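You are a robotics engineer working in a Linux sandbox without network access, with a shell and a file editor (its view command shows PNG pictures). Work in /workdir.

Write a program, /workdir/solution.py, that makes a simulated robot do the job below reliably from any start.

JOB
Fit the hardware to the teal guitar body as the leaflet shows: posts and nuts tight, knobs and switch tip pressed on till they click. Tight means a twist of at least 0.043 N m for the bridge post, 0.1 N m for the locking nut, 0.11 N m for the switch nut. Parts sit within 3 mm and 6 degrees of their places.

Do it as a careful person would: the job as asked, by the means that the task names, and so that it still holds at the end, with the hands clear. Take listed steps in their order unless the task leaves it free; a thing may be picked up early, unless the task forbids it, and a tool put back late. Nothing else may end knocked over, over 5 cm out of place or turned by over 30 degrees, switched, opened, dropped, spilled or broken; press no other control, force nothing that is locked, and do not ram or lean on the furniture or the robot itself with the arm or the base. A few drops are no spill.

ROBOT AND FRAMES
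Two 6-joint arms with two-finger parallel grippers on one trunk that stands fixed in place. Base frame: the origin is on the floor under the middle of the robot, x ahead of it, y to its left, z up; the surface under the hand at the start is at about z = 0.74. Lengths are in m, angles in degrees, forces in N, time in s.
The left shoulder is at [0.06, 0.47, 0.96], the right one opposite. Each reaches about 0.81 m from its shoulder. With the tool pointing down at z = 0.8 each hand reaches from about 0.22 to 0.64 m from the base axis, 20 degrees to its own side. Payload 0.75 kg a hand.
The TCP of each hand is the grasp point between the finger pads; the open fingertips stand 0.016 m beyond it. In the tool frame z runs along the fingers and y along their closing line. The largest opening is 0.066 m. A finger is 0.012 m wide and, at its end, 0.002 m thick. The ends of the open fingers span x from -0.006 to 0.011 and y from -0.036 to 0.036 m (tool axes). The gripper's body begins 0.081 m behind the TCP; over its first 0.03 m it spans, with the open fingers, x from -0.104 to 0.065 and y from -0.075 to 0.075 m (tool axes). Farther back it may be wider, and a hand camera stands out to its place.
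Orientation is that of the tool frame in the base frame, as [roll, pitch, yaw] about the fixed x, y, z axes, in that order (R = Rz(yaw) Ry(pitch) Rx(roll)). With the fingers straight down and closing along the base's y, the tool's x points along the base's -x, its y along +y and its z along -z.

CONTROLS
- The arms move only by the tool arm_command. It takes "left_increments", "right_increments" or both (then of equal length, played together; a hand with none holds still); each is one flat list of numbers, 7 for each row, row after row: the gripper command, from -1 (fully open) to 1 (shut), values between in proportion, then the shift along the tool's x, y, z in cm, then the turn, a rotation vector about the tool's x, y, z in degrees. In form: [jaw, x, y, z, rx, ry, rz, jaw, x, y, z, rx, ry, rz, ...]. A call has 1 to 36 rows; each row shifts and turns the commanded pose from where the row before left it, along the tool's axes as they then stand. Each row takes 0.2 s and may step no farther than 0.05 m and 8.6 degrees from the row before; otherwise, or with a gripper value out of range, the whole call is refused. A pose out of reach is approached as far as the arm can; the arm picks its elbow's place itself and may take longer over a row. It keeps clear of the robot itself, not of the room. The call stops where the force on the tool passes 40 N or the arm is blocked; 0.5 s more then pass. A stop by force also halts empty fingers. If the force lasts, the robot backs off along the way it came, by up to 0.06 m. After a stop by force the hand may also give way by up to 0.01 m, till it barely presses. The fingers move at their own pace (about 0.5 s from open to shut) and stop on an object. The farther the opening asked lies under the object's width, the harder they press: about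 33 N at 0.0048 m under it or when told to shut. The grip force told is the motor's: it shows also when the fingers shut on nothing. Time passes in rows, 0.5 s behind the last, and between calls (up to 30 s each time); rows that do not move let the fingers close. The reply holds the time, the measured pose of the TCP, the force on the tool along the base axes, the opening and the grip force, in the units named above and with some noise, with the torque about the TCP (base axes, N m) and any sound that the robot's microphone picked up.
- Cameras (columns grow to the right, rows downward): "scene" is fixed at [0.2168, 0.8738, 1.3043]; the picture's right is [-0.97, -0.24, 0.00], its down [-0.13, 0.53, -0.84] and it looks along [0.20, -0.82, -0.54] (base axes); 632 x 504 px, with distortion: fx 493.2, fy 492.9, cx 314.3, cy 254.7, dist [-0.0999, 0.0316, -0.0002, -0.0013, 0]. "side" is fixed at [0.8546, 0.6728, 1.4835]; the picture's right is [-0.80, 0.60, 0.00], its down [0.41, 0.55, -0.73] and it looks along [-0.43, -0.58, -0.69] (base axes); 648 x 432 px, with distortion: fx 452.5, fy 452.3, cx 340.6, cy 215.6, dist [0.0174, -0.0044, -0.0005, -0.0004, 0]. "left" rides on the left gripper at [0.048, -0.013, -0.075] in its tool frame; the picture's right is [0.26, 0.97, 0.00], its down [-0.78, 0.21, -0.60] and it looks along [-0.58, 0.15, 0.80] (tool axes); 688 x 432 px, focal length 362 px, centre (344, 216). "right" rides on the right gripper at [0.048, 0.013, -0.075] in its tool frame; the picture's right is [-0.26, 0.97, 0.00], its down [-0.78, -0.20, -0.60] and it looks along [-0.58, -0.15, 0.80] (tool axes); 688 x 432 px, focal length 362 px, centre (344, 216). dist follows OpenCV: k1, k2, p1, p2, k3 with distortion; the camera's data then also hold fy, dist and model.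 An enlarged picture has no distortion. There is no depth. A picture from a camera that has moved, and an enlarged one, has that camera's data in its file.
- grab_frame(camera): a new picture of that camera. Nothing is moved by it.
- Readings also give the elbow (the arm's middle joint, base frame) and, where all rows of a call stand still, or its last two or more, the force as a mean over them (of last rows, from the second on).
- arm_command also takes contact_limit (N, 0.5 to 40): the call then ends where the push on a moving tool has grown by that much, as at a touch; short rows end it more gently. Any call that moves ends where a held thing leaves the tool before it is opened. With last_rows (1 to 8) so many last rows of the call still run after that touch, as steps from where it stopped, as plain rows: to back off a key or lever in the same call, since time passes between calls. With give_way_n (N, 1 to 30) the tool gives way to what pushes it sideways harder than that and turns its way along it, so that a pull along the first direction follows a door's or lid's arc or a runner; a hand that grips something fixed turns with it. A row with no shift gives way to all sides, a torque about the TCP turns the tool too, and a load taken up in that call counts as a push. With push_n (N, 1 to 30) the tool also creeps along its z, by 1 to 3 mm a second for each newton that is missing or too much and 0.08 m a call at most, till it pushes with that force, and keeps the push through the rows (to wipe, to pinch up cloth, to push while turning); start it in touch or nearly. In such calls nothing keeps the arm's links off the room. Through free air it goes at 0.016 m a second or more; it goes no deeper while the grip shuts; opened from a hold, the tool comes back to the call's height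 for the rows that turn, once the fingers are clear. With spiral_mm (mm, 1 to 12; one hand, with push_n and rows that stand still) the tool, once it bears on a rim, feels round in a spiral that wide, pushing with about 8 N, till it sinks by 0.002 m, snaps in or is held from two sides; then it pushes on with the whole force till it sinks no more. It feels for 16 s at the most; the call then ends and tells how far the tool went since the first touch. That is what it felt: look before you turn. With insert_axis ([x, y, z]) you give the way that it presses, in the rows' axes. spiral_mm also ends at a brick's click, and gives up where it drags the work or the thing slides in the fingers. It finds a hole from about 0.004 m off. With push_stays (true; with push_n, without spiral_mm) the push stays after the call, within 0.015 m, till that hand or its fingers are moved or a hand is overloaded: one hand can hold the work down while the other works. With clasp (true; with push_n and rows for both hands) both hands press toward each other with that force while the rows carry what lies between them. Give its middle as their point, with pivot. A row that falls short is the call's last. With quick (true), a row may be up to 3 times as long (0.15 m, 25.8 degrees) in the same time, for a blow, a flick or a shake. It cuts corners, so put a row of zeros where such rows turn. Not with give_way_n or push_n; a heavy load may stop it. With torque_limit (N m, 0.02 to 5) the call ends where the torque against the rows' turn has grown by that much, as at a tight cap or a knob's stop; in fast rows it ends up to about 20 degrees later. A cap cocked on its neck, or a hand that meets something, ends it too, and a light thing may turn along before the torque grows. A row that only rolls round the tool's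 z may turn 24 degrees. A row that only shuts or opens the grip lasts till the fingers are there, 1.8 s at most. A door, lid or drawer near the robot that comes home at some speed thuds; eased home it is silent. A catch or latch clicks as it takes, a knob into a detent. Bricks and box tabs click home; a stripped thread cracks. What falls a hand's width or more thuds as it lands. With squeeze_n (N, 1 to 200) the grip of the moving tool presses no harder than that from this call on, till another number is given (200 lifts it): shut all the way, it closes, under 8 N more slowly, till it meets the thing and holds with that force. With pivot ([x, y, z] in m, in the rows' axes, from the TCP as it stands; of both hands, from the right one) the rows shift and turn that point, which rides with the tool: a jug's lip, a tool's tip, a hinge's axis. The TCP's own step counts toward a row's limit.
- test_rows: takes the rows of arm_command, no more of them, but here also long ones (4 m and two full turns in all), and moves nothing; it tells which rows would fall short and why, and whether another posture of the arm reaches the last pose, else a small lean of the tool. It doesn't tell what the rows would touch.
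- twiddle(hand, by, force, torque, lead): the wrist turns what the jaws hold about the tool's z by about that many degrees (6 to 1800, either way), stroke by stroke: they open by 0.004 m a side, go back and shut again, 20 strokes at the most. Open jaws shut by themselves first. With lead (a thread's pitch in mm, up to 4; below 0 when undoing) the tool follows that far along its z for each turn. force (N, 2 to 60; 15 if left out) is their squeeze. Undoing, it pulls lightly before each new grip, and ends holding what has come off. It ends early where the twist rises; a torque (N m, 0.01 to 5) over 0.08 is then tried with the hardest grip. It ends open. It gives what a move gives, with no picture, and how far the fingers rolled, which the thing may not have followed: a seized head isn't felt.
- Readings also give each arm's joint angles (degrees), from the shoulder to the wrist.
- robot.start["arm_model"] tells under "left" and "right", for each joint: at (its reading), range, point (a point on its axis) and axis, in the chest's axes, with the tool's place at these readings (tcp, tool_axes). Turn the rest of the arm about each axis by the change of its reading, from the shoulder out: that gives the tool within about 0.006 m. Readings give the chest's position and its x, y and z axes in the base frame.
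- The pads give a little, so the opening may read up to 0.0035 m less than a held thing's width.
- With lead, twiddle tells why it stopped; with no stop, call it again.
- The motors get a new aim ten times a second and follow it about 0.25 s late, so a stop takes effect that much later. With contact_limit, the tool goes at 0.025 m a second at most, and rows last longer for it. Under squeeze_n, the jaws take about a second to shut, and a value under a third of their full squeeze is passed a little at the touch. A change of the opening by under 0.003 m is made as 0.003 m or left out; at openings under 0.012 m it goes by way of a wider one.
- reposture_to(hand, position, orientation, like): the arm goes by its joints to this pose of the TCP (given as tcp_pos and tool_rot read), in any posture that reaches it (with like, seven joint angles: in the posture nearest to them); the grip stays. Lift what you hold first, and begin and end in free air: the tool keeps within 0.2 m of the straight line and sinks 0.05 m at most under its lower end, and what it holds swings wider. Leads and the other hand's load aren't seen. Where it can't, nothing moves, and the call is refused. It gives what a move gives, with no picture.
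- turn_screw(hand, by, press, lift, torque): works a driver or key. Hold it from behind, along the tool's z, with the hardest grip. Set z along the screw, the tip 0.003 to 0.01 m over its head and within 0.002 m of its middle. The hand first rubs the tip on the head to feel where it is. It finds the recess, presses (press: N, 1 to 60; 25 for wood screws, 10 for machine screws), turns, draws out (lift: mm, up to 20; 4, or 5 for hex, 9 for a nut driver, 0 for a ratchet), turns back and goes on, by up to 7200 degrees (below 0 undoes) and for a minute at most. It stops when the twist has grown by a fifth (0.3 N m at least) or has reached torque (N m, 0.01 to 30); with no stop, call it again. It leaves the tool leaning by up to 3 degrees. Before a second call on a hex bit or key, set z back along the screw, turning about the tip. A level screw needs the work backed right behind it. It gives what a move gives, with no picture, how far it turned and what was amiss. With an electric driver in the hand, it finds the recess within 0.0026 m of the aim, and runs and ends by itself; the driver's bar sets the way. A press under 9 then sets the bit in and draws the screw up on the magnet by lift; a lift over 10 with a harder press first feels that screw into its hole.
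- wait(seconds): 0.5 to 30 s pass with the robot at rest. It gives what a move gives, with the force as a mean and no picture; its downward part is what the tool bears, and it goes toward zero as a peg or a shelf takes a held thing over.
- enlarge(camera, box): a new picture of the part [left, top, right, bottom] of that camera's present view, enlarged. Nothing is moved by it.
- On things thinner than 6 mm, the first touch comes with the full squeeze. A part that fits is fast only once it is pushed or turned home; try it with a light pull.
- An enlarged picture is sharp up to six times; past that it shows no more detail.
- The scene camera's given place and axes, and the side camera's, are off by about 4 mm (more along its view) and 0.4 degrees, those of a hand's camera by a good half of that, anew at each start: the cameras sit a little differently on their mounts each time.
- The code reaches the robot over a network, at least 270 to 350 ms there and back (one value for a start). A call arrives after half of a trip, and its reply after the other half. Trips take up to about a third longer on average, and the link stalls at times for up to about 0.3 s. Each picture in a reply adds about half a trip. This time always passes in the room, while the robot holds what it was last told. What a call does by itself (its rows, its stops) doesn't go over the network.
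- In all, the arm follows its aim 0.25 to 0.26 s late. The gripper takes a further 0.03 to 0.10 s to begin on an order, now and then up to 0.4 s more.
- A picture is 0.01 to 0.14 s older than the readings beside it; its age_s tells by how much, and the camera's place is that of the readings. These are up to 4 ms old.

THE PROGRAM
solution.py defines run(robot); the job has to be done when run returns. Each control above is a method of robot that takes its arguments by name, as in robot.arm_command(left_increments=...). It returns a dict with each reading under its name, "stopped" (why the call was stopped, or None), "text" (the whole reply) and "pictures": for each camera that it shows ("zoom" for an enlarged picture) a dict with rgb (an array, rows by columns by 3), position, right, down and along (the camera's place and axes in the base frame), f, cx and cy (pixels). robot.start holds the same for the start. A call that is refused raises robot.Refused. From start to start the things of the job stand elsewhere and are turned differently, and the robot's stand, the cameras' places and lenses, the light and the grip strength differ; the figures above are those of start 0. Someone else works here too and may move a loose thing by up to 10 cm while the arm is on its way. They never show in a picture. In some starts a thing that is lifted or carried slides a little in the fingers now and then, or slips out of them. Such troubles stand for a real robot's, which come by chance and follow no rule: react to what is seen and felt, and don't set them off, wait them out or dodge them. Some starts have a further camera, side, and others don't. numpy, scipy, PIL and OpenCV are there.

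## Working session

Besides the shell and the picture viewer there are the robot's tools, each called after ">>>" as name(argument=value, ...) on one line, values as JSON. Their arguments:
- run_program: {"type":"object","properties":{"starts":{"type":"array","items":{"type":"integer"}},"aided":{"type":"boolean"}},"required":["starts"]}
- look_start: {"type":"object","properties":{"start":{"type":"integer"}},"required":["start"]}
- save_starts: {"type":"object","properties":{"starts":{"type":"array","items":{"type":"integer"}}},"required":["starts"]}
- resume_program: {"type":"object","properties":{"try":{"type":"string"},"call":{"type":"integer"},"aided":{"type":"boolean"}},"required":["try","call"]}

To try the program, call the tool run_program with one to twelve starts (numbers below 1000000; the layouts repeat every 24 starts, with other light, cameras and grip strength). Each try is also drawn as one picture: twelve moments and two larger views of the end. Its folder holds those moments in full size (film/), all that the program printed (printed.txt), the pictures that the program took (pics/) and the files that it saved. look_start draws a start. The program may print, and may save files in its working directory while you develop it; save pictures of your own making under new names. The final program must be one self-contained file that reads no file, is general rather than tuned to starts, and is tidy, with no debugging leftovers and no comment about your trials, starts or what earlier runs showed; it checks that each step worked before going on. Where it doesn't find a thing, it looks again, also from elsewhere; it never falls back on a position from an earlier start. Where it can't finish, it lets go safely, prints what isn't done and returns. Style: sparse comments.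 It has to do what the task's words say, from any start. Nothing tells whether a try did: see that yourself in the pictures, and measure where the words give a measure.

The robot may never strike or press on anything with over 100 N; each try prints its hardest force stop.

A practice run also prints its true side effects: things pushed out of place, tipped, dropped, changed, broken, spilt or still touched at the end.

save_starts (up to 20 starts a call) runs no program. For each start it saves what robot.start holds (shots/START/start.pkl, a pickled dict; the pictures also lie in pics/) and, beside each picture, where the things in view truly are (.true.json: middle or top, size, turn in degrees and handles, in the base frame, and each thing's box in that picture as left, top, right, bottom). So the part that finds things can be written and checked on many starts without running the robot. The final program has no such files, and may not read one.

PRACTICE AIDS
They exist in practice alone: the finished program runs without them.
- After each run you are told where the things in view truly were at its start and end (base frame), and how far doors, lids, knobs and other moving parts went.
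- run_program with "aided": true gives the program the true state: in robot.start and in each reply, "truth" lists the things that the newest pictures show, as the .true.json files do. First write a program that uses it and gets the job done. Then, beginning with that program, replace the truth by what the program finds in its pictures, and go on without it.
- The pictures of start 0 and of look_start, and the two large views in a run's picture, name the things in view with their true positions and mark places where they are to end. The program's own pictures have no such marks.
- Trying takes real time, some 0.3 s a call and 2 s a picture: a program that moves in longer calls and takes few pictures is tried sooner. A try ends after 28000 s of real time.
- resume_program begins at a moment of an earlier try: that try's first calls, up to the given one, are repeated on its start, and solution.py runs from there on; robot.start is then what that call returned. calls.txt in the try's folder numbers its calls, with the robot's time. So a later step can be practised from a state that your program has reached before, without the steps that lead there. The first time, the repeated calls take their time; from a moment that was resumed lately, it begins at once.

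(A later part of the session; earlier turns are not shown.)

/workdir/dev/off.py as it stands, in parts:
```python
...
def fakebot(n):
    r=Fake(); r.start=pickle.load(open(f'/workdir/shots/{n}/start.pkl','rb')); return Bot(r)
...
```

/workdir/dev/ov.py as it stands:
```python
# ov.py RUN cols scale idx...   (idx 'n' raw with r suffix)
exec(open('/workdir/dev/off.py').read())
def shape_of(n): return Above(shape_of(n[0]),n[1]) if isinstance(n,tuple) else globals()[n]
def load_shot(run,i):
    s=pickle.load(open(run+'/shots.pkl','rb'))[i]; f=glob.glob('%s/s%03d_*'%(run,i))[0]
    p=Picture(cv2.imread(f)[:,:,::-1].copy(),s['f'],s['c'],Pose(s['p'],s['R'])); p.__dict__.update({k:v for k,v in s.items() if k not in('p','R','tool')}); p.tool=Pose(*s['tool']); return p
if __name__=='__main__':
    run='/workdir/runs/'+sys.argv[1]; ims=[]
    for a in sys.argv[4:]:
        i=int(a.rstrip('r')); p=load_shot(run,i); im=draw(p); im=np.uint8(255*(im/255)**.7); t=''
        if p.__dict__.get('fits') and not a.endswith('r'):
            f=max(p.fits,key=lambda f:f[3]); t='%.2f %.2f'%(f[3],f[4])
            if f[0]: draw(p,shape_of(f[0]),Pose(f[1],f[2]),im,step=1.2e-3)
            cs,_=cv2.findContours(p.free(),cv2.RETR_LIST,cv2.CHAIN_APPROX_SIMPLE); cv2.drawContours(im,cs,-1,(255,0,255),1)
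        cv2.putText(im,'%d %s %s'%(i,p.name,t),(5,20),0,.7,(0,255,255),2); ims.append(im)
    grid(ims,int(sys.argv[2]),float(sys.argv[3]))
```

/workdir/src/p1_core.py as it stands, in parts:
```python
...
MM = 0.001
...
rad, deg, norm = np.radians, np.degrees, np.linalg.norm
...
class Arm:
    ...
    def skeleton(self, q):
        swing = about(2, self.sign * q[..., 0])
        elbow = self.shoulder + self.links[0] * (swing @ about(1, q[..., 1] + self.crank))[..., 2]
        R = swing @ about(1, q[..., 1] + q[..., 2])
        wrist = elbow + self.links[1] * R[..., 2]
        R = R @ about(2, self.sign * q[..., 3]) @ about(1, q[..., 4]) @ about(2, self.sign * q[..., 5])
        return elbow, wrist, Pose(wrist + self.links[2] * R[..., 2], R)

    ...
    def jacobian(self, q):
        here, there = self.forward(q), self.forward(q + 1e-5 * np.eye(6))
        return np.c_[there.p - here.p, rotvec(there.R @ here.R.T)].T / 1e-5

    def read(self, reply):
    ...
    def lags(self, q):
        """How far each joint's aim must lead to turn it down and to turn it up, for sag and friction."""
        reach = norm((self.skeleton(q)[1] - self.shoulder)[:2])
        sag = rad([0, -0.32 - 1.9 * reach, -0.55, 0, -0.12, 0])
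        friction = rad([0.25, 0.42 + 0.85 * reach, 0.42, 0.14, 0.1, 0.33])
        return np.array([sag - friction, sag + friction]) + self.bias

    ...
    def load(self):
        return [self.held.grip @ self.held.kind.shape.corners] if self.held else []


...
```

```bash
cd /workdir; export OMP_NUM_THREADS=1; cat > /tmp/b.py <<'E'
exec(open('/workdir/dev/off.py').read())
for n,lo,hi in ((9,204,227),(16,93,104),(18,0,0)):
  b=fakebot(n); L=pickle.load(open('runs/024_start%d/log.pkl'%n,'rb')); arm=b.right;k=1
  for l in L:
    r=l['r']
    if lo<=l['n']<=hi and 'right_torque' in r:
        q=l['qs'][k]; F=np.array(r['right_contact_force']);T=np.array(r['right_torque']); J=arm.jacobian(q)
        print(l['n'],'lead',deg(l['aims'][k]-q),'F',F,'T',T,'tauF',-J[:3].T@F,'tau',-J.T@np.r_[F,T], 'mean',r.get('right_mean force'))
  print(deg(q),deg(arm.lags(q)))
E
python /tmp/b.py
```

```text
204 lead [ 0.33 -0.42  0.09  0.3  -0.77 -0.73] F [-1.8 -2.6  7.4] T [-0.05  0.16  0.04] tauF [ 0.64  4.26  1.86 -0.33 -0.03  0.  ] tau [ 0.6   4.1   1.7  -0.34 -0.19 -0.05] mean [-2.65, -3.06, 8.73]
206 lead [ 0.32 -0.41  0.06  0.3  -0.72 -0.73] F [-3.5 -3.8  8.2] T [0.   0.14 0.01] tauF [ 0.6   4.49  1.57 -0.29 -0.33  0.  ] tau [ 0.59  4.37  1.45 -0.35 -0.45 -0.07] mean None
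207 lead [ 0.44 -0.52 -0.   -0.32  0.1   0.33] F [ 3.3 -0.1  4.9] T [ 0.    0.04 -0.01] tauF [ 1.3   3.45  2.55 -0.31  0.85  0.  ] tau [ 1.31  3.41  2.52 -0.33  0.83 -0.03] mean None
208 lead [ 0.19 -0.51 -0.09  0.17 -1.02 -0.28] F [-4.7 -4.6 10.3] T [-0.07  0.19  0.12] tauF [ 0.55  5.62  1.92 -0.37 -0.43  0.  ] tau [ 0.43  5.42  1.72 -0.35 -0.67 -0.  ] mean None
209 lead [ 0.26 -0.36 -0.48  0.05 -0.08 -0.3 ] F [-5.4 -3.9  5.6] T [-0.01 -0.02 -0.04] tauF [-0.07  2.62  0.15 -0.12 -0.82  0.  ] tau [-0.03  2.64  0.16 -0.12 -0.78 -0.02] mean None
211 lead [ 0.31 -0.46 -0.29 -0.03 -0.33 -0.27] F [-5.8 -4.3  5. ] T [ 0.    0.02 -0.09] tauF [-0.02  2.18 -0.22 -0.04 -0.93  0.  ] tau [ 0.07  2.16 -0.23 -0.08 -0.9  -0.08] mean [-5.55, -3.75, 5.25]
213 lead [ 0.32 -0.49 -0.25 -0.03 -0.37 -0.27] F [-6.6 -5.2  6.2] T [-0.04  0.04 -0.05] tauF [ 0.14  2.77 -0.1  -0.05 -1.04  0.  ] tau [ 0.19  2.72 -0.16 -0.05 -1.05 -0.06] mean None
214 lead [ 0.34 -0.27 -0.19  0.03 -0.59 -0.15] F [-3.3 -3.1  7.1] T [-0.07  0.12  0.06] tauF [ 0.32  3.87  1.32 -0.28 -0.34  0.  ] tau [ 0.26  3.73  1.18 -0.25 -0.48 -0.01] mean None
215 lead [ 0.35 -0.04 -0.14  0.15 -0.84 -0.28] F [-4.9 -4.2  8.5] T [-0.08  0.18  0.08] tauF [ 0.27  4.48  1.28 -0.3  -0.59  0.  ] tau [ 0.19  4.29  1.08 -0.29 -0.8  -0.03] mean None
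216 lead [ 0.41  0.18 -0.18 -0.01 -0.96 -0.26] F [-5.6 -6.6 11.1] T [-0.09  0.2   0.09] tauF [ 1.23  5.88  1.71 -0.25 -0.63  0.  ] tau [ 1.14  5.66  1.49 -0.23 -0.86 -0.03] mean None
217 lead [ 0.42  0.39 -0.17 -0.01 -1.1  -0.33] F [-7.1 -7.6 11.7] T [-0.11  0.26  0.09] tauF [ 1.16  6.01  1.42 -0.22 -0.9   0.  ] tau [ 1.07  5.73  1.14 -0.21 -1.18 -0.06] mean None
218 lead [ 0.45  0.59 -0.14 -0.11 -1.23 -0.36] F [ -9.7 -10.1  15.4] T [-0.11  0.31  0.11] tauF [ 1.45  7.87  1.78 -0.29 -1.25  0.  ] tau [ 1.34  7.54  1.45 -0.3  -1.58 -0.08] mean None
219 lead [ 0.46  0.8  -0.14 -0.11 -1.36 -0.43] F [-12.7 -11.5  17.7] T [-0.06  0.27  0.09] tauF [ 1.02  8.86  1.67 -0.38 -1.74  0.  ] tau [ 0.93  8.6   1.41 -0.42 -2.02 -0.08] mean None
220 lead [ 0.48  0.96 -0.07 -0.14 -1.57 -0.49] F [-15.  -12.8  18.6] T [-0.02  0.3   0.13] tauF [ 0.8   9.07  1.25 -0.36 -2.15  0.  ] tau [ 0.67  8.79  0.98 -0.42 -2.47 -0.07] mean None
221 lead [ 0.49  1.05 -0.06 -0.32 -1.6  -0.42] F [-15.5 -12.1  20.6] T [0.04 0.33 0.15] tauF [ 0.25 10.29  1.93 -0.61 -2.16  0.  ] tau [ 0.1  10.02  1.66 -0.72 -2.51 -0.09] mean None
222 lead [ 0.42  1.24 -0.02 -0.08 -1.67 -0.72] F [-17.3 -13.2  21.6] T [-0.01  0.29  0.12] tauF [ 0.12 10.63  1.7  -0.6  -2.46  0.  ] tau [-0.   10.37  1.44 -0.67 -2.77 -0.08] mean None
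223 lead [ 0.3   1.14  0.18 -0.08 -1.5  -0.77] F [-15.7 -12.4  20.3] T [-0.04  0.21  0.08] tauF [ 0.3  10.04  1.73 -0.55 -2.19  0.  ] tau [ 0.22  9.83  1.53 -0.58 -2.41 -0.06] mean None
224 lead [ 0.28  1.27  0.17 -0.16 -1.52 -0.68] F [-13.2 -11.5  20.3] T [-0.04  0.25  0.11] tauF [ 0.8  10.4   2.47 -0.6  -1.7   0.  ] tau [ 0.69 10.16  2.23 -0.63 -1.97 -0.06] mean None
225 lead [ 0.08 -1.52 -0.42  0.01 -0.31 -0.09] F [-0.8 -0.2  2.6] T [ 0.03  0.02 -0.05] tauF [-0.2   1.53  0.71 -0.2  -0.05  0.  ] tau [-0.15  1.52  0.71 -0.26 -0.03 -0.06] mean None
227 lead [ 0.08 -1.48 -0.43 -0.   -0.37 -0.09] F [0.3 0.7 0.7] T [0.04 0.07 0.01] tauF [-0.24  0.53  0.42 -0.13  0.09  0.  ] tau [-0.25  0.48  0.38 -0.19  0.03 -0.04] mean [0.8, -0.32, 0.52]
[ 28.98  51.07  63.83  40.22  43.43 -68.99] [[-0.25 -2.23 -0.97 -0.14 -0.22 -0.33]
 [ 0.25 -0.47 -0.13  0.14 -0.02  0.33]]
94 lead [-0.13 -0.55  0.26 -0.1  -0.74  0.38] F [-4.1 -2.5  7.5] T [-0.02  0.08  0.02] tauF [-0.15  3.95  1.24  0.03 -0.56  0.  ] tau [-0.17  3.87  1.16  0.01 -0.64  0.02] mean None
95 lead [-0.1  -0.39  0.44 -0.11 -1.01  0.42] F [-0.7  0.6 10.1] T [-0.1   0.21  0.01] tauF [-0.54  6.15  3.36  0.    0.45  0.  ] tau [-0.55  5.92  3.13 -0.04  0.23  0.02] mean None
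96 lead [-0.1  -0.2   0.55 -0.13 -1.28  0.42] F [-3.2 -1.2 11. ] T [-0.09  0.25  0.02] tauF [-0.5   6.29  2.83  0.   -0.1   0.  ] tau [-0.52  6.03  2.58 -0.06 -0.35  0.02] mean None
97 lead [-0.1  -0.03  0.67 -0.13 -1.49  0.39] F [-5.8 -2.7 12.3] T [-0.14  0.26  0.04] tauF [-0.64  6.69  2.46 -0.04 -0.61  0.  ] tau [-0.68  6.39  2.17 -0.07 -0.89  0.05] mean None
98 lead [-0.1   0.13  0.74 -0.14 -1.6   0.41] F [-4.4 -2.7 13.9] T [-0.09  0.27  0.  ] tauF [-0.15  7.82  3.32  0.13 -0.31  0.  ] tau [-0.15  7.55  3.04  0.05 -0.58  0.  ] mean None
99 lead [-0.1   0.32  0.82 -0.16 -1.72  0.44] F [-7.5 -4.8 15.7] T [-0.18  0.26 -0.01] tauF [-0.16  8.43  2.92  0.12 -0.93  0.  ] tau [-0.15  8.11  2.6   0.11 -1.25  0.01] mean None
100 lead [-0.11  0.5   0.84 -0.12 -1.72  0.45] F [-7.9 -5.1 16.6] T [-0.18  0.32 -0.03] tauF [-0.15  8.92  3.09  0.13 -0.97  0.  ] tau [-0.12  8.55  2.73  0.09 -1.34 -0.01] mean None
101 lead [-0.11  0.7   0.85 -0.11 -1.73  0.41] F [-6.7 -4.3 17. ] T [-0.16  0.33  0.01] tauF [-0.14  9.36  3.62  0.16 -0.66  0.  ] tau [-0.15  9.    3.26  0.1  -1.02  0.02] mean None
102 lead [-0.13  0.98  0.66 -0.12 -1.46  0.42] F [-5.8 -3.6 18.7] T [-0.15  0.34 -0.01] tauF [-0.19 10.57  4.53  0.18 -0.33  0.  ] tau [-0.18 10.21  4.16  0.1  -0.69 -0.  ] mean None
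103 lead [ 0.08 -1.54 -0.34  0.08 -0.28  0.14] F [2.1 1.7 2.4] T [-0.03  0.06  0.03] tauF [-0.13  1.84  1.56  0.02  0.65  0.  ] tau [-0.16  1.77  1.49  0.02  0.58  0.03] mean None
[35.87 51.78 53.91 -5.49 58.89  5.61] [[-0.25 -2.28 -0.97 -0.14 -0.22 -0.33]
 [ 0.25 -0.49 -0.13  0.14 -0.02  0.33]]
[35.87 51.78 53.91 -5.49 58.89  5.61] [[-0.25 -2.28 -0.97 -0.14 -0.22 -0.33]
 [ 0.25 -0.49 -0.13  0.14 -0.02  0.33]]
```

```bash
cd /workdir; grep -v -e 'nudge' -e ' travel ' -e set_yaw runs/024_start4/out.txt | cut -c1-190 | sed -n 28,110p
```

```text
[52 92s]       home 4s  miss [0.37 0.29 0.41]
[57 98s]       sink 6s 0.0002673 
[57 98s]     put 19s [-0.35  0.34  0.  ] 
[58 100s]     let_go 2s  
[60 103s]     spot 0s (P[ 442.1 -122.6  777.5] tilt 0.0 yaw -0.7, 0.7528) s9 was P[ 442.4 -122.5  778.1] tilt 0.0 yaw -0.5
[60 103s]   set_down 24s  
[60 103s] fit_part 47s  
[60 103s] ===== RINGS
[60 103s]   plan_take 0s (right, P[ 326.1 -526.6  740.1] tilt 0.0 yaw 14.1, P[ 7.2  0.  18.2] tilt 165.0 yaw 180.0, 0.046) pickup ring
[62 107s]     spot 0s (P[ 325.9 -527.3  739.7] tilt 0.0 yaw 13.9, 0.7205) s10 was P[ 326.1 -526.6  740.1] tilt 0.0 yaw 14.1
[67 115s]     home 6s  miss [-0.24 -0.13  0.18]
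[70 119s]     check_load 0s 0.552 s11 grip [-1.84  0.44  2.85] axis [ 0.24  0.   -0.97] q[ -8.  18. 126.  -6.  50. -17.] open 44.2 sq 34
[70 119s]   pick 16s  
[70 119s]   plan_place 0s Place(P[444.  -24.3 788.4] tilt 0.0 yaw 179.9) 
[72 125s]       aim_by 6s [-0.17  0.21  0.  ] s12
[73 125s]       check_load 0s 0.5102 s13 grip [-2.3   0.12  3.89] axis [ 0.28  0.01 -0.96] q[  51.   38.   78.  -11.   56. -124.] open 44.2 sq 33
[76 132s]       home 3s  miss [-0.33  0.25 -0.44]
[80 137s]       sink 5s 0.01339 
[83 143s]       stir 6s True 
[84 144s]       sink 1s 9.112e-05 
[84 144s]     put 25s [-0.17  0.21  0.  ] 
[85 146s]     let_go 2s  
[87 148s]     spot 0s (P[441.5 -24.5 788.5] tilt 0.0 yaw -179.4, 0.4146) s14 was P[443.9 -24.1 788.4] tilt 0.0 yaw 179.9
[87 148s]   set_down 29s  
[87 148s]   plan_take 0s (right, P[441.5 -24.5 788.5] tilt 0.0 yaw 0.6, P[-1.2  0.  21.2] tilt 165.0 yaw 180.0, 0.046) pickup ring
[89 156s]     spot 0s (P[449.7 -27.6 788.5] tilt 0.0 yaw 1.5, 0.1588) s15 was P[441.5 -24.5 788.5] tilt 0.0 yaw 0.6
[89 156s]   pick TROUBLE the pickup ring is not where it was
[92 161s]   recover 6s  
[98 175s]     confirm 14s  
[98 175s]   search 14s  
[98 175s]   plan_take 0s (right, P[442.3 -25.2 789.8] tilt 0.5 yaw -0.5, P[-0.9  0.  19.9] tilt 165.0 yaw 180.0, 0.046) pickup ring
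[100 182s]     spot 0s (P[442.8 -25.8 789.3] tilt 0.5 yaw -0.3, 0.8175) s19 was P[442.3 -25.2 789.8] tilt 0.5 yaw -0.5
[103 187s]     home 3s  miss [ 0.42 -1.66  0.74]
[106 191s]     check_load 0s 0.5291 s20 grip [0.53 0.23 3.22] axis [-0.24 -0.01 -0.97] q[ 53.  49.  55. -11.  67.  58.] open 44.2 sq 33
[106 191s]   pick 16s  
[106 191s]   plan_place 0s Place(P[444.  -24.3 788.4] tilt 0.0 yaw 179.9) 
[108 194s]       aim_by 3s [0. 0. 0.] s21
[109 194s]       check_load 0s 0.5178 s22 grip [0.53 0.27 3.16] axis [-0.24 -0.01 -0.97] q[ 56.  62.  31. -10.  79.  57.] open 44.2 sq 33
[115 204s]       home 7s  miss [-0.04 -0.26 -0.28]
[122 213s]       sink 9s 0.0005424 
[122 213s]     put 23s [0. 0. 0.] 
[123 216s]     let_go 2s  
[125 218s]     spot 0s (P[444.4 -24.8 788.6] tilt 0.0 yaw -0.3, 0.6694) s23 was P[444.  -24.3 788.4] tilt 0.0 yaw -0.1
[125 218s]   set_down 27s  
[125 218s] fit_part 115s  
[125 218s] ===== RINGS
[125 218s]   plan_take 0s (right, P[ 321.3 -395.1  740.7] tilt 0.0 yaw 62.9, P[ 5.3  0.  19. ] tilt 172.5 yaw 180.0, 0.046) pickup ring
[127 223s]     spot 0s (P[ 321.4 -396.2  740.1] tilt 0.0 yaw 62.8, 0.733) s24 was P[ 321.3 -395.1  740.7] tilt 0.0 yaw 62.9
[132 230s]     home 5s  miss [-0.7  -0.31  0.71]
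[135 234s]     check_load 0s 0.5581 s25 grip [0.14 0.47 2.7 ] axis [ 0.13  0.   -0.99] q[ 20.  14. 132.  -6.  40. -36.] open 44.2 sq 33
[135 234s]   pick 16s  
[135 234s]   plan_place 0s Place(P[ 442.1 -122.6  788.5] tilt 0.0 yaw -0.7) 
[137 239s]       aim_by 5s [0.44 0.3  0.  ] s26
[138 239s]       check_load 0s 0.5639 s27 grip [0.07 0.22 3.24] axis [ 0.14  0.   -0.99] q[44. 59. 36.  7. 89. 44.] open 44.2 sq 33
[143 249s]       home 6s  miss [0.14 0.2  1.47]
[150 258s]       sink 9s 0.0007432 
[150 258s]     put 24s [0.44 0.3  0.  ] 
[151 260s]     let_go 2s  
[153 262s]     spot 0s (P[ 442.9 -122.3  788.7] tilt 0.0 yaw -0.8, 0.7981) s28 was P[ 442.6 -122.3  788.5] tilt 0.0 yaw -0.7
[153 262s]   set_down 28s  
[153 262s] fit_part 44s  
[153 262s] ===== GUARDS
[153 262s]   plan_take 0s (right, P[ 550.9 -351.1  754.1] tilt 0.0 yaw -99.5, P[-3.3  0.5 14.7] tilt 180.0 yaw -0.0, 0.04317) finger guard
[155 268s]     spot 0s (P[ 551.3 -352.1  753.7] tilt 0.0 yaw -99.5, 0.8463) s29 was P[ 550.9 -351.1  754.1] tilt 0.0 yaw -99.5
[160 276s]     home 5s  miss [1.54 0.57 0.13]
[163 279s]     check_load 0s 0.9342 s30 grip [-0.62  1.16 -2.86] axis [ 0.01 -0.   -1.  ] q[ 14.  42.  78.   2.  60. -67.] open 41.8 sq 19
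[163 279s]   pick 17s  
[163 279s]   plan_place 0s Place(P[369.1 -86.3 797.1] tilt 0.0 yaw -90.5) 
[166 284s]       aim_by 5s [0.09 0.66 0.  ] s32
[167 284s]       check_load 0s 0.8235 s33 grip [-0.55  1.18 -2.81] axis [ 0.01  0.   -1.  ] q[ 47.  37.  79.   1.  64. -42.] open 41.8 sq 19
[175 297s]       home 9s  miss [ 0.63 -0.34  1.42]
[178 301s]       sink 4s 0.005165 
[179 301s]         shot sunk 34 part at [369.19 -86.   802.22]
[182 307s]       stir 6s True 
[182 307s]       sink 0s 0.0003853 
[183 307s]         shot sunk 35 part at [369.26 -86.   797.45]
[183 307s]     put 28s [0.09 0.66 0.  ] 
[184 309s]     let_go 3s  
[186 312s]     spot 0s (P[369.8 -84.5 797.3] tilt 0.0 yaw -90.3, 0.85) s36 was P[369.2 -85.6 797.1] tilt 0.0 yaw -90.5
[186 312s]   set_down 33s  
[186 312s] fit_part 50s  
```

```bash
cd /workdir; grep -v -e 'nudge' -e ' travel ' -e set_yaw runs/024_start9/out.txt | cut -c1-210 | sed -n 14,125p
```

```text
[24 44s]     spot 0s (P[449.8 249.9 791.4] tilt 56.0 yaw -134.3, 0.7111) s3 was P[449.6 249.6 791.4] tilt 56.0 yaw -135.0
[24 44s]   set_down 19s  
[24 44s]   plan_take 0s (left, P[449.8 249.9 791.4] tilt 56.0 yaw 45.7, P[ 1.4  0.  24.7] tilt 172.5 yaw 180.0, 0.0158) bridge post
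[26 53s]     spot 0s (P[449.9 249.7 791.3] tilt 56.0 yaw 46.3, 0.7246) s4 was P[449.8 249.9 791.4] tilt 56.0 yaw 45.7
[31 61s]     home 6s  miss [-0.34  1.05 -0.07]
[34 64s]     check_load 0s 0.8528 s5 grip [0.72 0.04 8.3 ] axis [-0.13  0.   -0.99] q[11. 47. 74. 40. 89. 48.] open 14.3 sq 33
[34 64s]   pick 20s  
[34 64s]   plan_place 0s Place(P[523.3 128.7 784.3] tilt 0.0 yaw 0.3) 
[36 69s]       aim_by 5s [-0.07 -0.12  0.  ] s6
[37 69s]       check_load 0s 0.783 s7 grip [0.65 0.07 8.38] axis [-0.13 -0.   -0.99] q[38. 57. 42. -7. 78. 86.] open 14.3 sq 33
[44 80s]       home 8s  miss [-0.11  0.5  -0.84]
[47 84s]       sink 4s 0.0002428 
[47 84s]     put 20s [-0.07 -0.12  0.  ] 
[48 92s]           revolve 0..248 lag [ 0.27 -0.36 -0.68 -0.19  0.14 -0.35] tq 0.070 [-6.6  4.   2.5] open 14.3 sq 33 at [ 1.27 -0.86 10.72]
[50 95s]     start_thread 10s 250 
[51 96s]     let_go 1s  
[52 99s]   set_down 35s  
[52 99s]     best_stroke 0s (left, P[-0.9  3.2 23.2] tilt 180.0 yaw -75.0, 300) 
[59 117s]     home 8s  miss [ 1.43 -0.64  2.59]
[61 122s]           revolve 8..100 lag [ 0.28 -0.94 -0.44  0.02 -0.46 -0.45] tq 0.070 [-7.8  5.8  1.3] open 14.3 sq 33 at [ 0.63 -0.11  7.64]
[62 126s]           revolve 108..200 lag [ 0.28 -2.46 -0.05 -0.18 -0.18 -0.23] tq 0.030 [ 6.3 -4.4 -1. ] open 14.3 sq 34 at [ 0.13 -0.77  7.39]
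[63 129s]           revolve 208..300 lag [-0.25 -2.11 -0.61  0.17  0.16 -0.33] tq 0.020 [ 0.7 -0.2 -4.1] open 14.3 sq 33 at [-0.92  0.61  7.32]
[68 144s]     home 3s  miss [ 1.01 -0.35  1.69]
[70 149s]           revolve 8..100 lag [ 0.2  -0.74 -0.8  -0.14 -0.04 -0.41] tq 0.070 [-1.3  1.3  3. ] open 14.3 sq 33 at [ 0.59 -0.02  7.5 ]
[71 153s]           revolve 108..200 lag [ 0.26 -2.54  0.28 -0.23 -0.48 -0.3 ] tq 0.080 [ 4.4 -4.  -0.2] open 14.3 sq 34 at [-0.21 -0.85  7.55]
[72 156s]           revolve 208..300 lag [-0.23 -2.34 -0.05  0.07 -0.24 -0.22] tq 0.060 [ 5.3 -5.3 -0.8] open 14.3 sq 33 at [-1.52  0.19  7.37]
[77 170s]     home 3s  miss [-0.13  0.29 -0.42]
[79 175s]           revolve 8..100 lag [ 0.25 -0.53 -1.08 -0.24  0.29 -0.39] tq 0.050 [-5.7  4.9  0.7] open 14.3 sq 33 at [-0.19 -0.14  8.71]
[80 179s]           revolve 108..200 lag [ 0.18 -1.99 -0.55 -0.1   0.07 -0.41] tq 0.010 [-4.   4.4 -9.4] open 14.3 sq 33 at [-1.23  0.62  8.69]
[81 183s]           revolve 208..300 lag [-0.22 -2.01 -0.52  0.12  0.13 -0.45] tq 0.050 [ 6.3 -4.6  0.5] open 14.3 sq 33 at [-0.89  0.7   8.08]
[87 199s]     home 4s  miss [ 0.43 -0.59  0.16]
[89 204s]           revolve 8..100 lag [ 0.21 -0.28 -1.72 -0.3   0.24 -0.64] tq 0.060 [-9.7  6.3  1.8] open 14.3 sq 33 at [-1.56  0.68  7.58]
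[90 207s]           revolve 108..200 lag [ 0.33 -2.09 -0.55 -0.15 -0.14 -0.76] tq 0.070 [ 6.5 -5.3 -1.4] open 14.3 sq 33 at [-0.54  1.37  7.31]
[91 210s]           revolve 207..250 lag [ 0.3  -2.14 -0.38  0.07 -0.13 -0.62] tq 0.070 [ 8.8 -5.6 -1.9] open 14.3 sq 33 at [-0.14  1.13  7.41]
[92 211s]           revolve 257..270 lag [-0.13 -2.1  -0.46  0.15  0.06 -0.65] tq 0.060 [ 3.9 -2.7 -3.9] open 14.3 sq 33 at [-0.11  0.83  7.22]
[93 213s]           revolve 277..290 lag [-0.11 -2.03 -0.55  0.09  0.24 -0.57] tq 0.100 [ 6.4 -4.8 -3. ] open 14.3 sq 33 at [-0.02  0.75  7.29]
[94 215s]           revolve 295..300 lag [-0.11 -1.74 -1.15  0.06  0.86 -0.73] tq 0.130 [ 8.3 -7.  -2.1] open 14.3 sq 33 at [-0.06  0.59  7.17]
[99 229s]     home 3s  miss [ 0.08 -1.11  2.31]
[101 232s]           revolve 7..20 lag [-0.16 -0.36 -1.5  -0.16  0.41 -0.57] tq 0.180 [-2.9  2.2  2.8] open 14.5 sq 33 at [-0.58  0.87  4.64]
[102 234s]           revolve 27..40 lag [-0.23 -0.59 -0.97 -0.08 -0.09 -1.2 ] tq 0.290 [ 1.3 -1.5  5.6] open 14.5 sq 33 at [-0.45  0.48  4.87]
[103 235s]           revolve 47..60 lag [-0.22 -0.84 -0.49 -0.26 -0.65 -0.63] tq 0.170 [-7.   4.5  0.6] open 14.3 sq 33 at [-0.27  0.97  4.85]
[106 240s]     spot 0s (P[522.7 129.6 784.1] tilt 0.0 yaw 0.1, 0.8524) s8 was P[523.3 128.5 784.3] tilt 0.0 yaw 0.0
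[106 240s]   screw 141s  
[106 240s] fit_part 233s  
[106 240s] ===== TIPS
[106 240s]   plan_take 0s (left, P[470.8 479.4 754.8] tilt 86.7 yaw -0.4, P[13.5  0.   5. ] tilt 97.5 yaw 180.0, 0.0094) switch tip
[108 248s]     spot 0s (P[479.  476.1 754.8] tilt 86.7 yaw -0.0, 0.1143) s9 was P[470.8 479.4 754.8] tilt 86.7 yaw -0.4
[108 248s]   pick TROUBLE the switch tip is not where it was
[111 254s]   recover 6s  
[117 267s]     confirm 13s  
[123 278s]     examine 11s  
[152 332s]       examine 20s  
[152 332s]     hunt 20s  
[152 332s]   search 78s  
[152 332s]   plan_take 0s (left, P[407.7 432.4 754.5] tilt 89.1 yaw 27.0, P[14.7  0.   5.1] tilt 97.5 yaw 180.0, 0.0094) switch tip
[154 343s]     spot 0s (P[407.5 432.4 754.5] tilt 89.1 yaw 26.8, 0.8395) s33 was P[407.7 432.4 754.5] tilt 89.1 yaw 27.0
[158 350s]     home 5s  miss [-0.03 -0.49 -0.24]
[161 353s]     check_load 0s 0.7205 s34 grip [-6.25 -0.05 -0.84] axis [ 0.99 -0.   -0.14] q[  9.  15. 126.  -6.  32.  42.] open 8.2 sq 33
[161 353s]   pick 22s  
[161 353s]   plan_place 0s Place(P[420.3  12.  794.1] tilt 90.0 yaw 180.0) 
[162 361s]       aim_by 8s [0. 0. 0.] s34
[163 361s]       check_load 0s 0.815 s35 grip [-6.27 -0.03 -0.48] axis [ 0.99 -0.   -0.15] q[55. 51. 55. -6. 67. 58.] open 8.2 sq 34
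[166 366s]       home 3s  miss [-0.71 -0.83  0.88]
[169 370s]       sink 4s 0.0003804 
[171 373s]    >> arm_command right hand out of reach, approached as far as the arm can: row 12 (row 12: the arm would meet the other arm; short by 0.018 m and 1.0 degrees)
[174 378s]         shot sunk 37 part at [420.52  11.77 793.52]
[174 378s]     put 25s [0. 0. 0.] 
[175 379s]     let_go 1s  
[177 382s]     spot 0s (P[420.7  10.5 794.1] tilt 90.0 yaw 64.0, 0.8052) s38 was P[420.3  12.  794.1] tilt 90.0 yaw 63.4
[177 382s]   set_down 29s  
[177 382s]   plan_take 0s (right, P[420.7  10.5 794.1] tilt 90.0 yaw -179.5, P[-7.6  0.  17.3] tilt 142.5 yaw 180.0, 0.0094) switch tip
[180 396s]     spot 0s (P[420.6  10.5 794. ] tilt 90.0 yaw -179.3, 0.8051) s39 was P[420.7  10.5 794.1] tilt 90.0 yaw -179.5
[184 402s]     home 5s  miss [-0.26  0.7   0.39]
[187 406s]     check_load 0s 0.8157 s40 grip [-0.18 -0.03  1.55] axis [-0.59 -0.   -0.81] q[ 68.  47.  76. -63.  54. -73.] open 8.0 sq 34
[187 406s]   pick 24s  
[187 406s]   plan_place 0s Place(P[563.6 -80.1 802.3] tilt 0.0 yaw 0.3) 
[189 412s]       aim_by 6s [0.4  1.24 0.  ] s41
[190 412s]       check_load 0s 0.7813 s42 grip [-0.28 -0.05  1.55] axis [-0.59 -0.   -0.81] q[ 29.  49.  64.  36.  45. -65.] open 8.0 sq 33
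[199 425s]       home 11s  miss [0.22 0.17 1.61]
[202 429s]       sink 4s 0.004397 
[206 437s]         shot sunk 44 part at [563.98 -78.68 808.19]
[209 443s]       stir 6s True 
[209 443s]       sink 0s 0.002436 
[213 451s]         shot sunk 46 part at [564.29 -77.89 806.23]
[213 451s]     put 45s [0.4  1.24 0.  ] 
[225 466s]     press 15s False 
[229 474s]         shot pressed 48 part at [565.47 -73.7  800.42]
[231 478s]     lift_off 4s  
[231 478s]   set_down TROUBLE the switch tip did not catch
[233 482s]   recover 4s  
[233 482s]   plan_place 0s Place(P[563.6 -80.1 802.3] tilt 0.0 yaw 0.3) 
[235 483s]       aim_by 2s [1.   1.47 0.  ] s49
[236 483s]       check_load 0s 0.4265 s50 grip [-1.14  0.93 -0.32] axis [-0.88 -0.   -0.48] q[ 29.  48.  65.  36.  45. -66.] open 7.8 sq 33
[236 483s]     put TROUBLE the switch tip has shifted in the fingers
[236 483s]   set_down TROUBLE the switch tip has shifted in the fingers
[238 488s]   recover 5s  
[238 488s]   plan_place 0s Place(P[420.3  12.  794.1] tilt 90.0 yaw 180.0) 
[239 496s]       aim_by 8s [0. 0. 0.] s50
[240 496s]       check_load 0s 0.431 s51 grip [-1.1  -0.   -0.62] axis [-0.88 -0.   -0.48] q[  62.   50.   62.  -29.   57. -103.] open 7.8 sq 33
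[243 501s]       home 3s  miss [0.63 0.67 1.12]
[244 502s]       sink 1s -0.001041 
[246 506s]    >> arm_command left hand out of reach, approached as far as the arm can: row 12 (row 12: the arm would meet the other arm; short by 0.033 m and 2.0 degrees)
[249 511s]         shot sunk 53 part at [420.2   11.18 792.1 ]
[249 511s]     put 23s [0. 0. 0.] 
[250 512s]     let_go 1s  
[252 515s]     spot 0s (P[421.2   9.3 794.2] tilt 90.0 yaw 179.3, 0.6977) s54 was P[420.3  12.  794.1] tilt 90.0 yaw 180.0
[252 515s]   set_down 27s  
[252 515s]   plan_take 0s (right, P[421.2   9.3 794.2] tilt 90.0 yaw 179.3, P[-8.4  0.  18.2] tilt 142.5 yaw 180.0, 0.0094) switch tip
[253 520s] Traceback (most recent call last):
  File "solution.py", line 2179, in run
    main(robot)
    ~~~~^^^^^^^
```

```bash
cd /workdir; export OMP_NUM_THREADS=1; cat > /tmp/b.py <<'E'
exec(open('/workdir/dev/off.py').read())
L=pickle.load(open('runs/024_start18/log.pkl','rb'))
print([(l['n'],l['kw']['hand'],np.round(l['kw']['position'],3).tolist()) for l in L if l['name']=='reposture_to'][:40])
E
python /tmp/b.py; grep -v nudge runs/024_start18/out.txt | cut -c1-200 | sed -n 1,60p; python dev/ov.py 024_start4 3 0.75 12 13 14 15 19 21
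```

```text
[(1, 'left', [0.273, 0.098, 1.08]), (3, 'right', [0.334, -0.115, 1.033]), (17, 'left', [0.341, 0.014, 0.844]), (25, 'right', [0.255, 0.007, 0.945]), (62, 'right', [0.568, -0.234, 0.833]), (67, 'right', [0.568, -0.234, 0.833]), (69, 'right', [0.567, -0.234, 0.854]), (109, 'right', [0.58, -0.227, 0.835]), (114, 'right', [0.58, -0.227, 0.835]), (116, 'right', [0.578, -0.228, 0.857]), (121, 'right', [0.574, -0.219, 0.857]), (126, 'right', [0.553, -0.221, 0.853]), (149, 'right', [0.579, -0.252, 0.826]), (150, 'right', [0.579, -0.252, 0.826]), (152, 'right', [0.578, -0.254, 0.855]), (164, 'right', [0.573, -0.253, 0.831]), (165, 'right', [0.573, -0.253, 0.831]), (167, 'right', [0.572, -0.255, 0.853]), (172, 'right', [0.58, -0.262, 0.855]), (186, 'right', [0.576, -0.258, 0.83]), (187, 'right', [0.577, -0.258, 0.83]), (189, 'right', [0.576, -0.259, 0.854]), (203, 'right', [0.58, -0.258, 0.832]), (204, 'right', [0.579, -0.258, 0.832]), (206, 'right', [0.579, -0.259, 0.857]), (229, 'right', [0.576, -0.258, 0.832]), (230, 'right', [0.576, -0.258, 0.833]), (232, 'right', [0.575, -0.258, 0.858]), (255, 'right', [0.577, -0.256, 0.832]), (256, 'right', [0.577, -0.257, 0.832]), (258, 'right', [0.578, -0.256, 0.858]), (275, 'right', [0.576, -0.26, 0.831]), (276, 'right', [0.576, -0.26, 0.83]), (278, 'right', [0.574, -0.261, 0.855])]
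[4 8s] ===== TIPS
[4 8s]   plan_take 0s (left, P[608.7 308.  751.6] tilt 85.0 yaw 0.5, P[15.4  0.  14.2] tilt 127.5 yaw 180.0, 0.0094) switch tip
[5 14s]     travel 6s  left q[ 21.  37.  93. -31.  23.  51.] open 24.0 sq 0
[6 14s]     spot 0s (P[609.1 308.1 751.7] tilt 85.0 yaw 0.4, 0.6814) s0 was P[608.7 308.  751.6] tilt 85.0 yaw 0.5
[7 16s]     set_yaw 2s  miss [0.04 1.73 0.  ] turn [ 0.18  0.07 -0.26]
[12 24s]     home 7s  miss [ 1.31 -0.73  0.77]
[15 27s]     check_load 0s 0.6269 s1 grip [-6.65  0.21  3.15] axis [ 0.81 -0.   -0.59] q[ 20.  37.  94. -32.  21.  52.] open 8.1 sq 30
[15 27s]   pick 19s  
[15 27s]   plan_place 0s Place(P[352.  24. 789.] tilt 0.0 yaw 0.0) 
[16 37s]    >> arm_command left hand out of reach, approached as far as the arm can: row 28 (row 28: the arm would meet the robot's body; short by 0.004 m and 0.0 degrees)
[17 38s]         travel 11s  left q[ 75.  41.  91. -69.  57. -56.] open 8.1 sq 30
[17 38s]       aim_by 11s [0. 0. 0.] s1
[18 38s]       check_load 0s 0.7084 s2 grip [-6.36  0.22  2.66] axis [ 0.81  0.   -0.59] q[ 75.  41.  91. -69.  57. -55.] open 8.1 sq 30
[19 40s]    >> arm_command left hand out of reach, approached as far as the arm can: row 3 (row 3: the arm would meet the robot's body; short by 0.005 m and 0.0 degrees)
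[19 40s]       set_yaw 2s  miss [ 1.27 -0.07 -3.08] turn [ 0.48 -0.29  0.13]
[20 42s]       home 2s  miss [ 0.47 -0.69 -0.47]
[22 45s]       sink 3s 0.00303 
[24 50s]    >> arm_command right hand out of reach, approached as far as the arm can: row 14 (row 14: the arm would meet the other arm; short by 0.007 m and 0.0 degrees)
[27 55s]         shot sunk 4 part at [354.23  20.95 791.07]
[27 55s]     put 28s [0. 0. 0.] 
[28 56s]     let_go 1s  
[30 59s]     spot 0s (P[354.9  22.  789.1] tilt 0.0 yaw -180.0, 0.8122) s5 was P[352.  24. 789.] tilt 0.0 yaw -180.0
[30 59s]   set_down 32s  
[30 59s]   plan_take 0s (right, P[354.9  22.  789.1] tilt 0.0 yaw 15.0, P[ 1.5  0.  20. ] tilt 172.5 yaw 180.0, 0.0094) switch tip
[31 67s]       travel 7s  left q[  6. -10.  94.  -1.  86.   1.] open 23.1 sq 0
[32 71s]     travel 12s  right q[61. 49. 56. -4. 70. 47.] open 15.3 sq 0
[33 71s]     spot 0s (P[354.   21.5 789.1] tilt 0.0 yaw 14.9, 0.8863) s6 was P[354.9  22.  789.1] tilt 0.0 yaw 15.0
[34 73s]     set_yaw 2s  miss [1.44 0.58 3.01] turn [ 0.2  -0.29 -0.11]
[39 80s]     home 8s  miss [ 0.46 -0.96 -0.55]
[42 84s]     check_load 0s 0.6613 s7 grip [ 0.58 -0.31  3.08] axis [-0.1  -0.   -0.99] q[61. 49. 55. -4. 71. 48.] open 8.1 sq 30
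[42 84s]   pick 25s  
[42 84s]   plan_place 0s Place(P[ 564.4 -234.4  802. ] tilt 0.0 yaw -0.1) 
[43 88s]         travel 4s  right q[25. 45. 62.  2. 66. -4.] open 8.1 sq 31
[44 88s]       aim_by 4s [-4.38 -4.83  0.  ] s8
[45 88s]       check_load 0s 0.6531 s9 grip [ 0.78 -0.28  2.64] axis [-0.09 -0.   -1.  ] q[25. 45. 62.  2. 66. -4.] open 8.1 sq 31
[46 91s]       set_yaw 3s  miss [-0.8  -1.13 -1.23] turn [-0.14  0.33  0.33]
[52 100s]       home 8s  miss [-0.02 -0.3   1.77]
[55 104s]       sink 4s -0.0003835 
[59 113s]         shot sunk 11 part at [ 559.82 -238.75  803.16]
[59 113s]     put 30s [-4.38 -4.83  0.  ] 
[62 117s]     press 4s False 
[66 126s]         shot pressed 13 part at [ 559.06 -238.53  797.96]
[68 130s]     lift_off 4s  
[68 130s]   set_down TROUBLE the switch tip did not catch
[70 134s]   recover 4s  
[70 134s]   plan_place 0s Place(P[ 564.4 -234.4  802. ] tilt 0.0 yaw -0.1) 
[71 136s]         travel 2s  right q[26. 46. 61.  2. 67. -3.] open 8.1 sq 30
[72 136s]       aim_by 2s [ 0.65 -0.22  0.  ] s14
[73 136s]       check_load 0s 0.6642 s15 grip [ 0.91 -0.26  2.33] axis [-0.09 -0.   -1.  ] q[26. 46. 61.  2. 67. -3.] open 8.1 sq 30
[74 139s]       set_yaw 3s  miss [-0.13 -0.63 -0.29] turn [-0.15  0.   -0.07]
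[80 147s]       home 8s  miss [ 0.62 -0.2   0.86]
[83 151s]       sink 4s 0.004689 
[87 161s]         shot sunk 17 part at [ 565.74 -233.97  808.23]
[96 179s]       stir 18s True 
[97 180s]       sink 1s 0.002037 
[101 190s]         shot sunk 19 part at [ 566.88 -233.6   805.58]
[101 190s]     put 56s [ 0.65 -0.22  0.  ] 
[109 200s]     press 10s False 
[113 210s]         shot pressed 21 part at [ 571.3  -231.27  798.03]
[115 213s]     lift_off 4s  
```

View /workdir/pics/t.png

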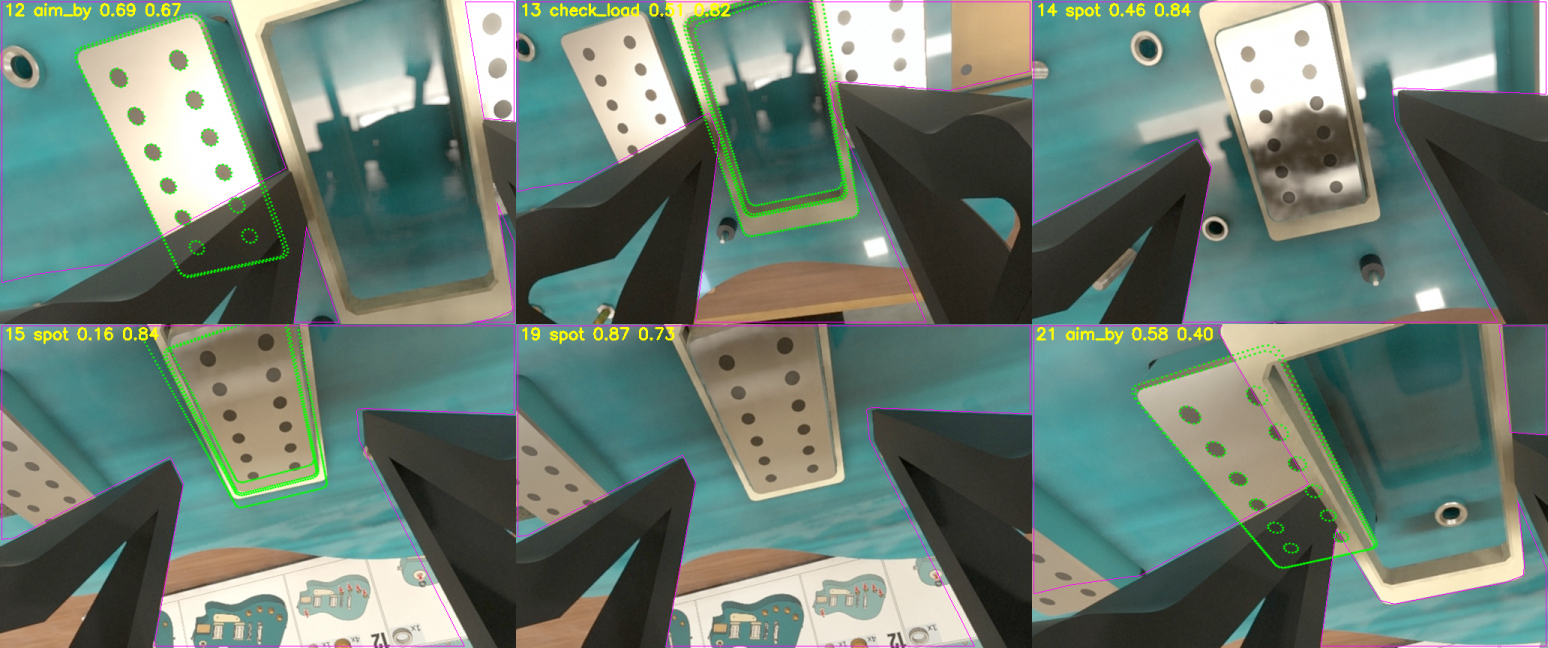

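```bash
cd /workdir; export OMP_NUM_THREADS=1; cat > /tmp/b.py <<'E'
exec(open('/workdir/dev/off.py').read())
b=fakebot(0); ok=[]
import re
for f in sorted(glob.glob('runs/02[2-4]*/log.pkl')+glob.glob('runs/013*/log.pkl')):
    for l in pickle.load(open(f,'rb')):
        t=l['r'].get('text','')
        if 'qs' not in l: continue
        for k,a in enumerate(b.arms):
            if a.side+'_increments' in l['kw']:
                e,w,T=a.skeleton(l['qs'][k])
                if a.side+' hand out of reach' in t: print(f[5:17],l['n'],a.side,'wrist',w/MM,'tcp',T.p/MM,'elbow',e/MM,deg(l['qs'][k]),re.findall(r'\(row.*?\)',t)[-1:])
                else: ok.append((norm(w[:2]),*w,*T.p,k))
ok=np.array(ok); ok=ok[ok[:,0].argsort()]; print(ok[:40:2]/MM)
E
python /tmp/b.py
```

```text
024_start18/ 16 left wrist [178.04  20.48 948.  ] tcp [339.88  19.41 830.94] elbow [ 121.21  236.72 1148.03] [ 75.28  40.83  90.99 -69.27  56.76 -55.38] ["(row 28: the arm would meet the robot's body; short by 0.004 m and 0.0 degrees)"]
024_start18/ 19 left wrist [176.72  24.18 934.53] tcp [338.2   24.4  816.96] elbow [ 122.02  232.93 1142.94] [ 75.32  42.02  91.98 -70.19  56.25 -53.26] ["(row 3: the arm would meet the robot's body; short by 0.005 m and 0.0 degrees)"]
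024_start18/ 24 right wrist [ 152.73   12.66 1102.48] tcp [254.61   3.62 930.9 ] elbow [  98.41 -269.78 1187.91] [ 79.11  30.58  75.96 -32.21  72.88  89.21] ['(row 14: the arm would meet the other arm; short by 0.007 m and 0.0 degrees)']
024_start9/l 171 right wrist [ 287.97  -65.67 1146.64] tcp [375.7  -86.49 968.39] elbow [ 144.22 -320.51 1213.08] [ 60.57  22.91  79.88 -27.24  71.37  69.83] ['(row 12: the arm would meet the other arm; short by 0.018 m and 1.0 degrees)']
024_start9/l 246 left wrist [ 256.44   56.08 1136.72] tcp [350.29  72.3  961.15] elbow [ 132.23  317.67 1215.11] [ 64.6   22.23  82.91 -29.4   69.3   76.09] ['(row 12: the arm would meet the other arm; short by 0.033 m and 2.0 degrees)']
[[ 173.8   173.78   -2.19  922.1   325.25   -2.47  791.86 1000.  ]
 [ 174.    173.99   -2.12  887.05  325.36   -3.43  756.72 1000.  ]
 [ 174.49  174.48   -1.36  888.    325.13   -3.71  756.84 1000.  ]
 [ 175.18  175.18    0.02  889.36  325.41   -3.15  757.74 1000.  ]
 [ 175.42  175.41    0.94  890.36  325.55   -2.78  758.64 1000.  ]
 [ 175.58  175.58   -0.83  888.38  325.84   -3.69  756.78 1000.  ]
 [ 176.46  176.38   -5.39  887.85  327.12   -5.69  756.77 1000.  ]
 [ 177.46  177.44   -2.06  887.69  328.33   -2.28  756.77 1000.  ]
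 [ 179.9   178.46   22.76  920.48  340.55   22.54  803.77    0.  ]
 [ 180.73  179.39   21.93  923.35  341.68   21.46  806.91    0.  ]
 [ 188.84  188.71    7.11  915.97  333.12    6.33  777.96 1000.  ]
 [ 204.47  188.72  -78.69 1135.01  209.19  -29.79  942.43    0.  ]
 [ 205.36  189.37  -79.43 1137.48  209.77  -28.78  945.35    0.  ]
 [ 205.58  189.12  -80.59 1134.21  210.02  -31.24  941.79    0.  ]
 [ 206.6   190.85  -79.13 1138.56  210.48  -29.78  946.01    0.  ]
 [ 206.9   190.31  -81.18 1132.19  211.09  -31.43  939.87    0.  ]
 [ 207.19  191.55  -78.96 1138.88  211.63  -30.07  946.25    0.  ]
 [ 207.89  191.79  -80.2  1136.01  211.53  -31.54  943.29    0.  ]
 [ 208.74  194.16  -76.65 1135.49  213.92  -28.51  942.65    0.  ]
 [ 209.83  194.17  -79.54 1134.87  214.39  -29.35  942.59    0.  ]]
```

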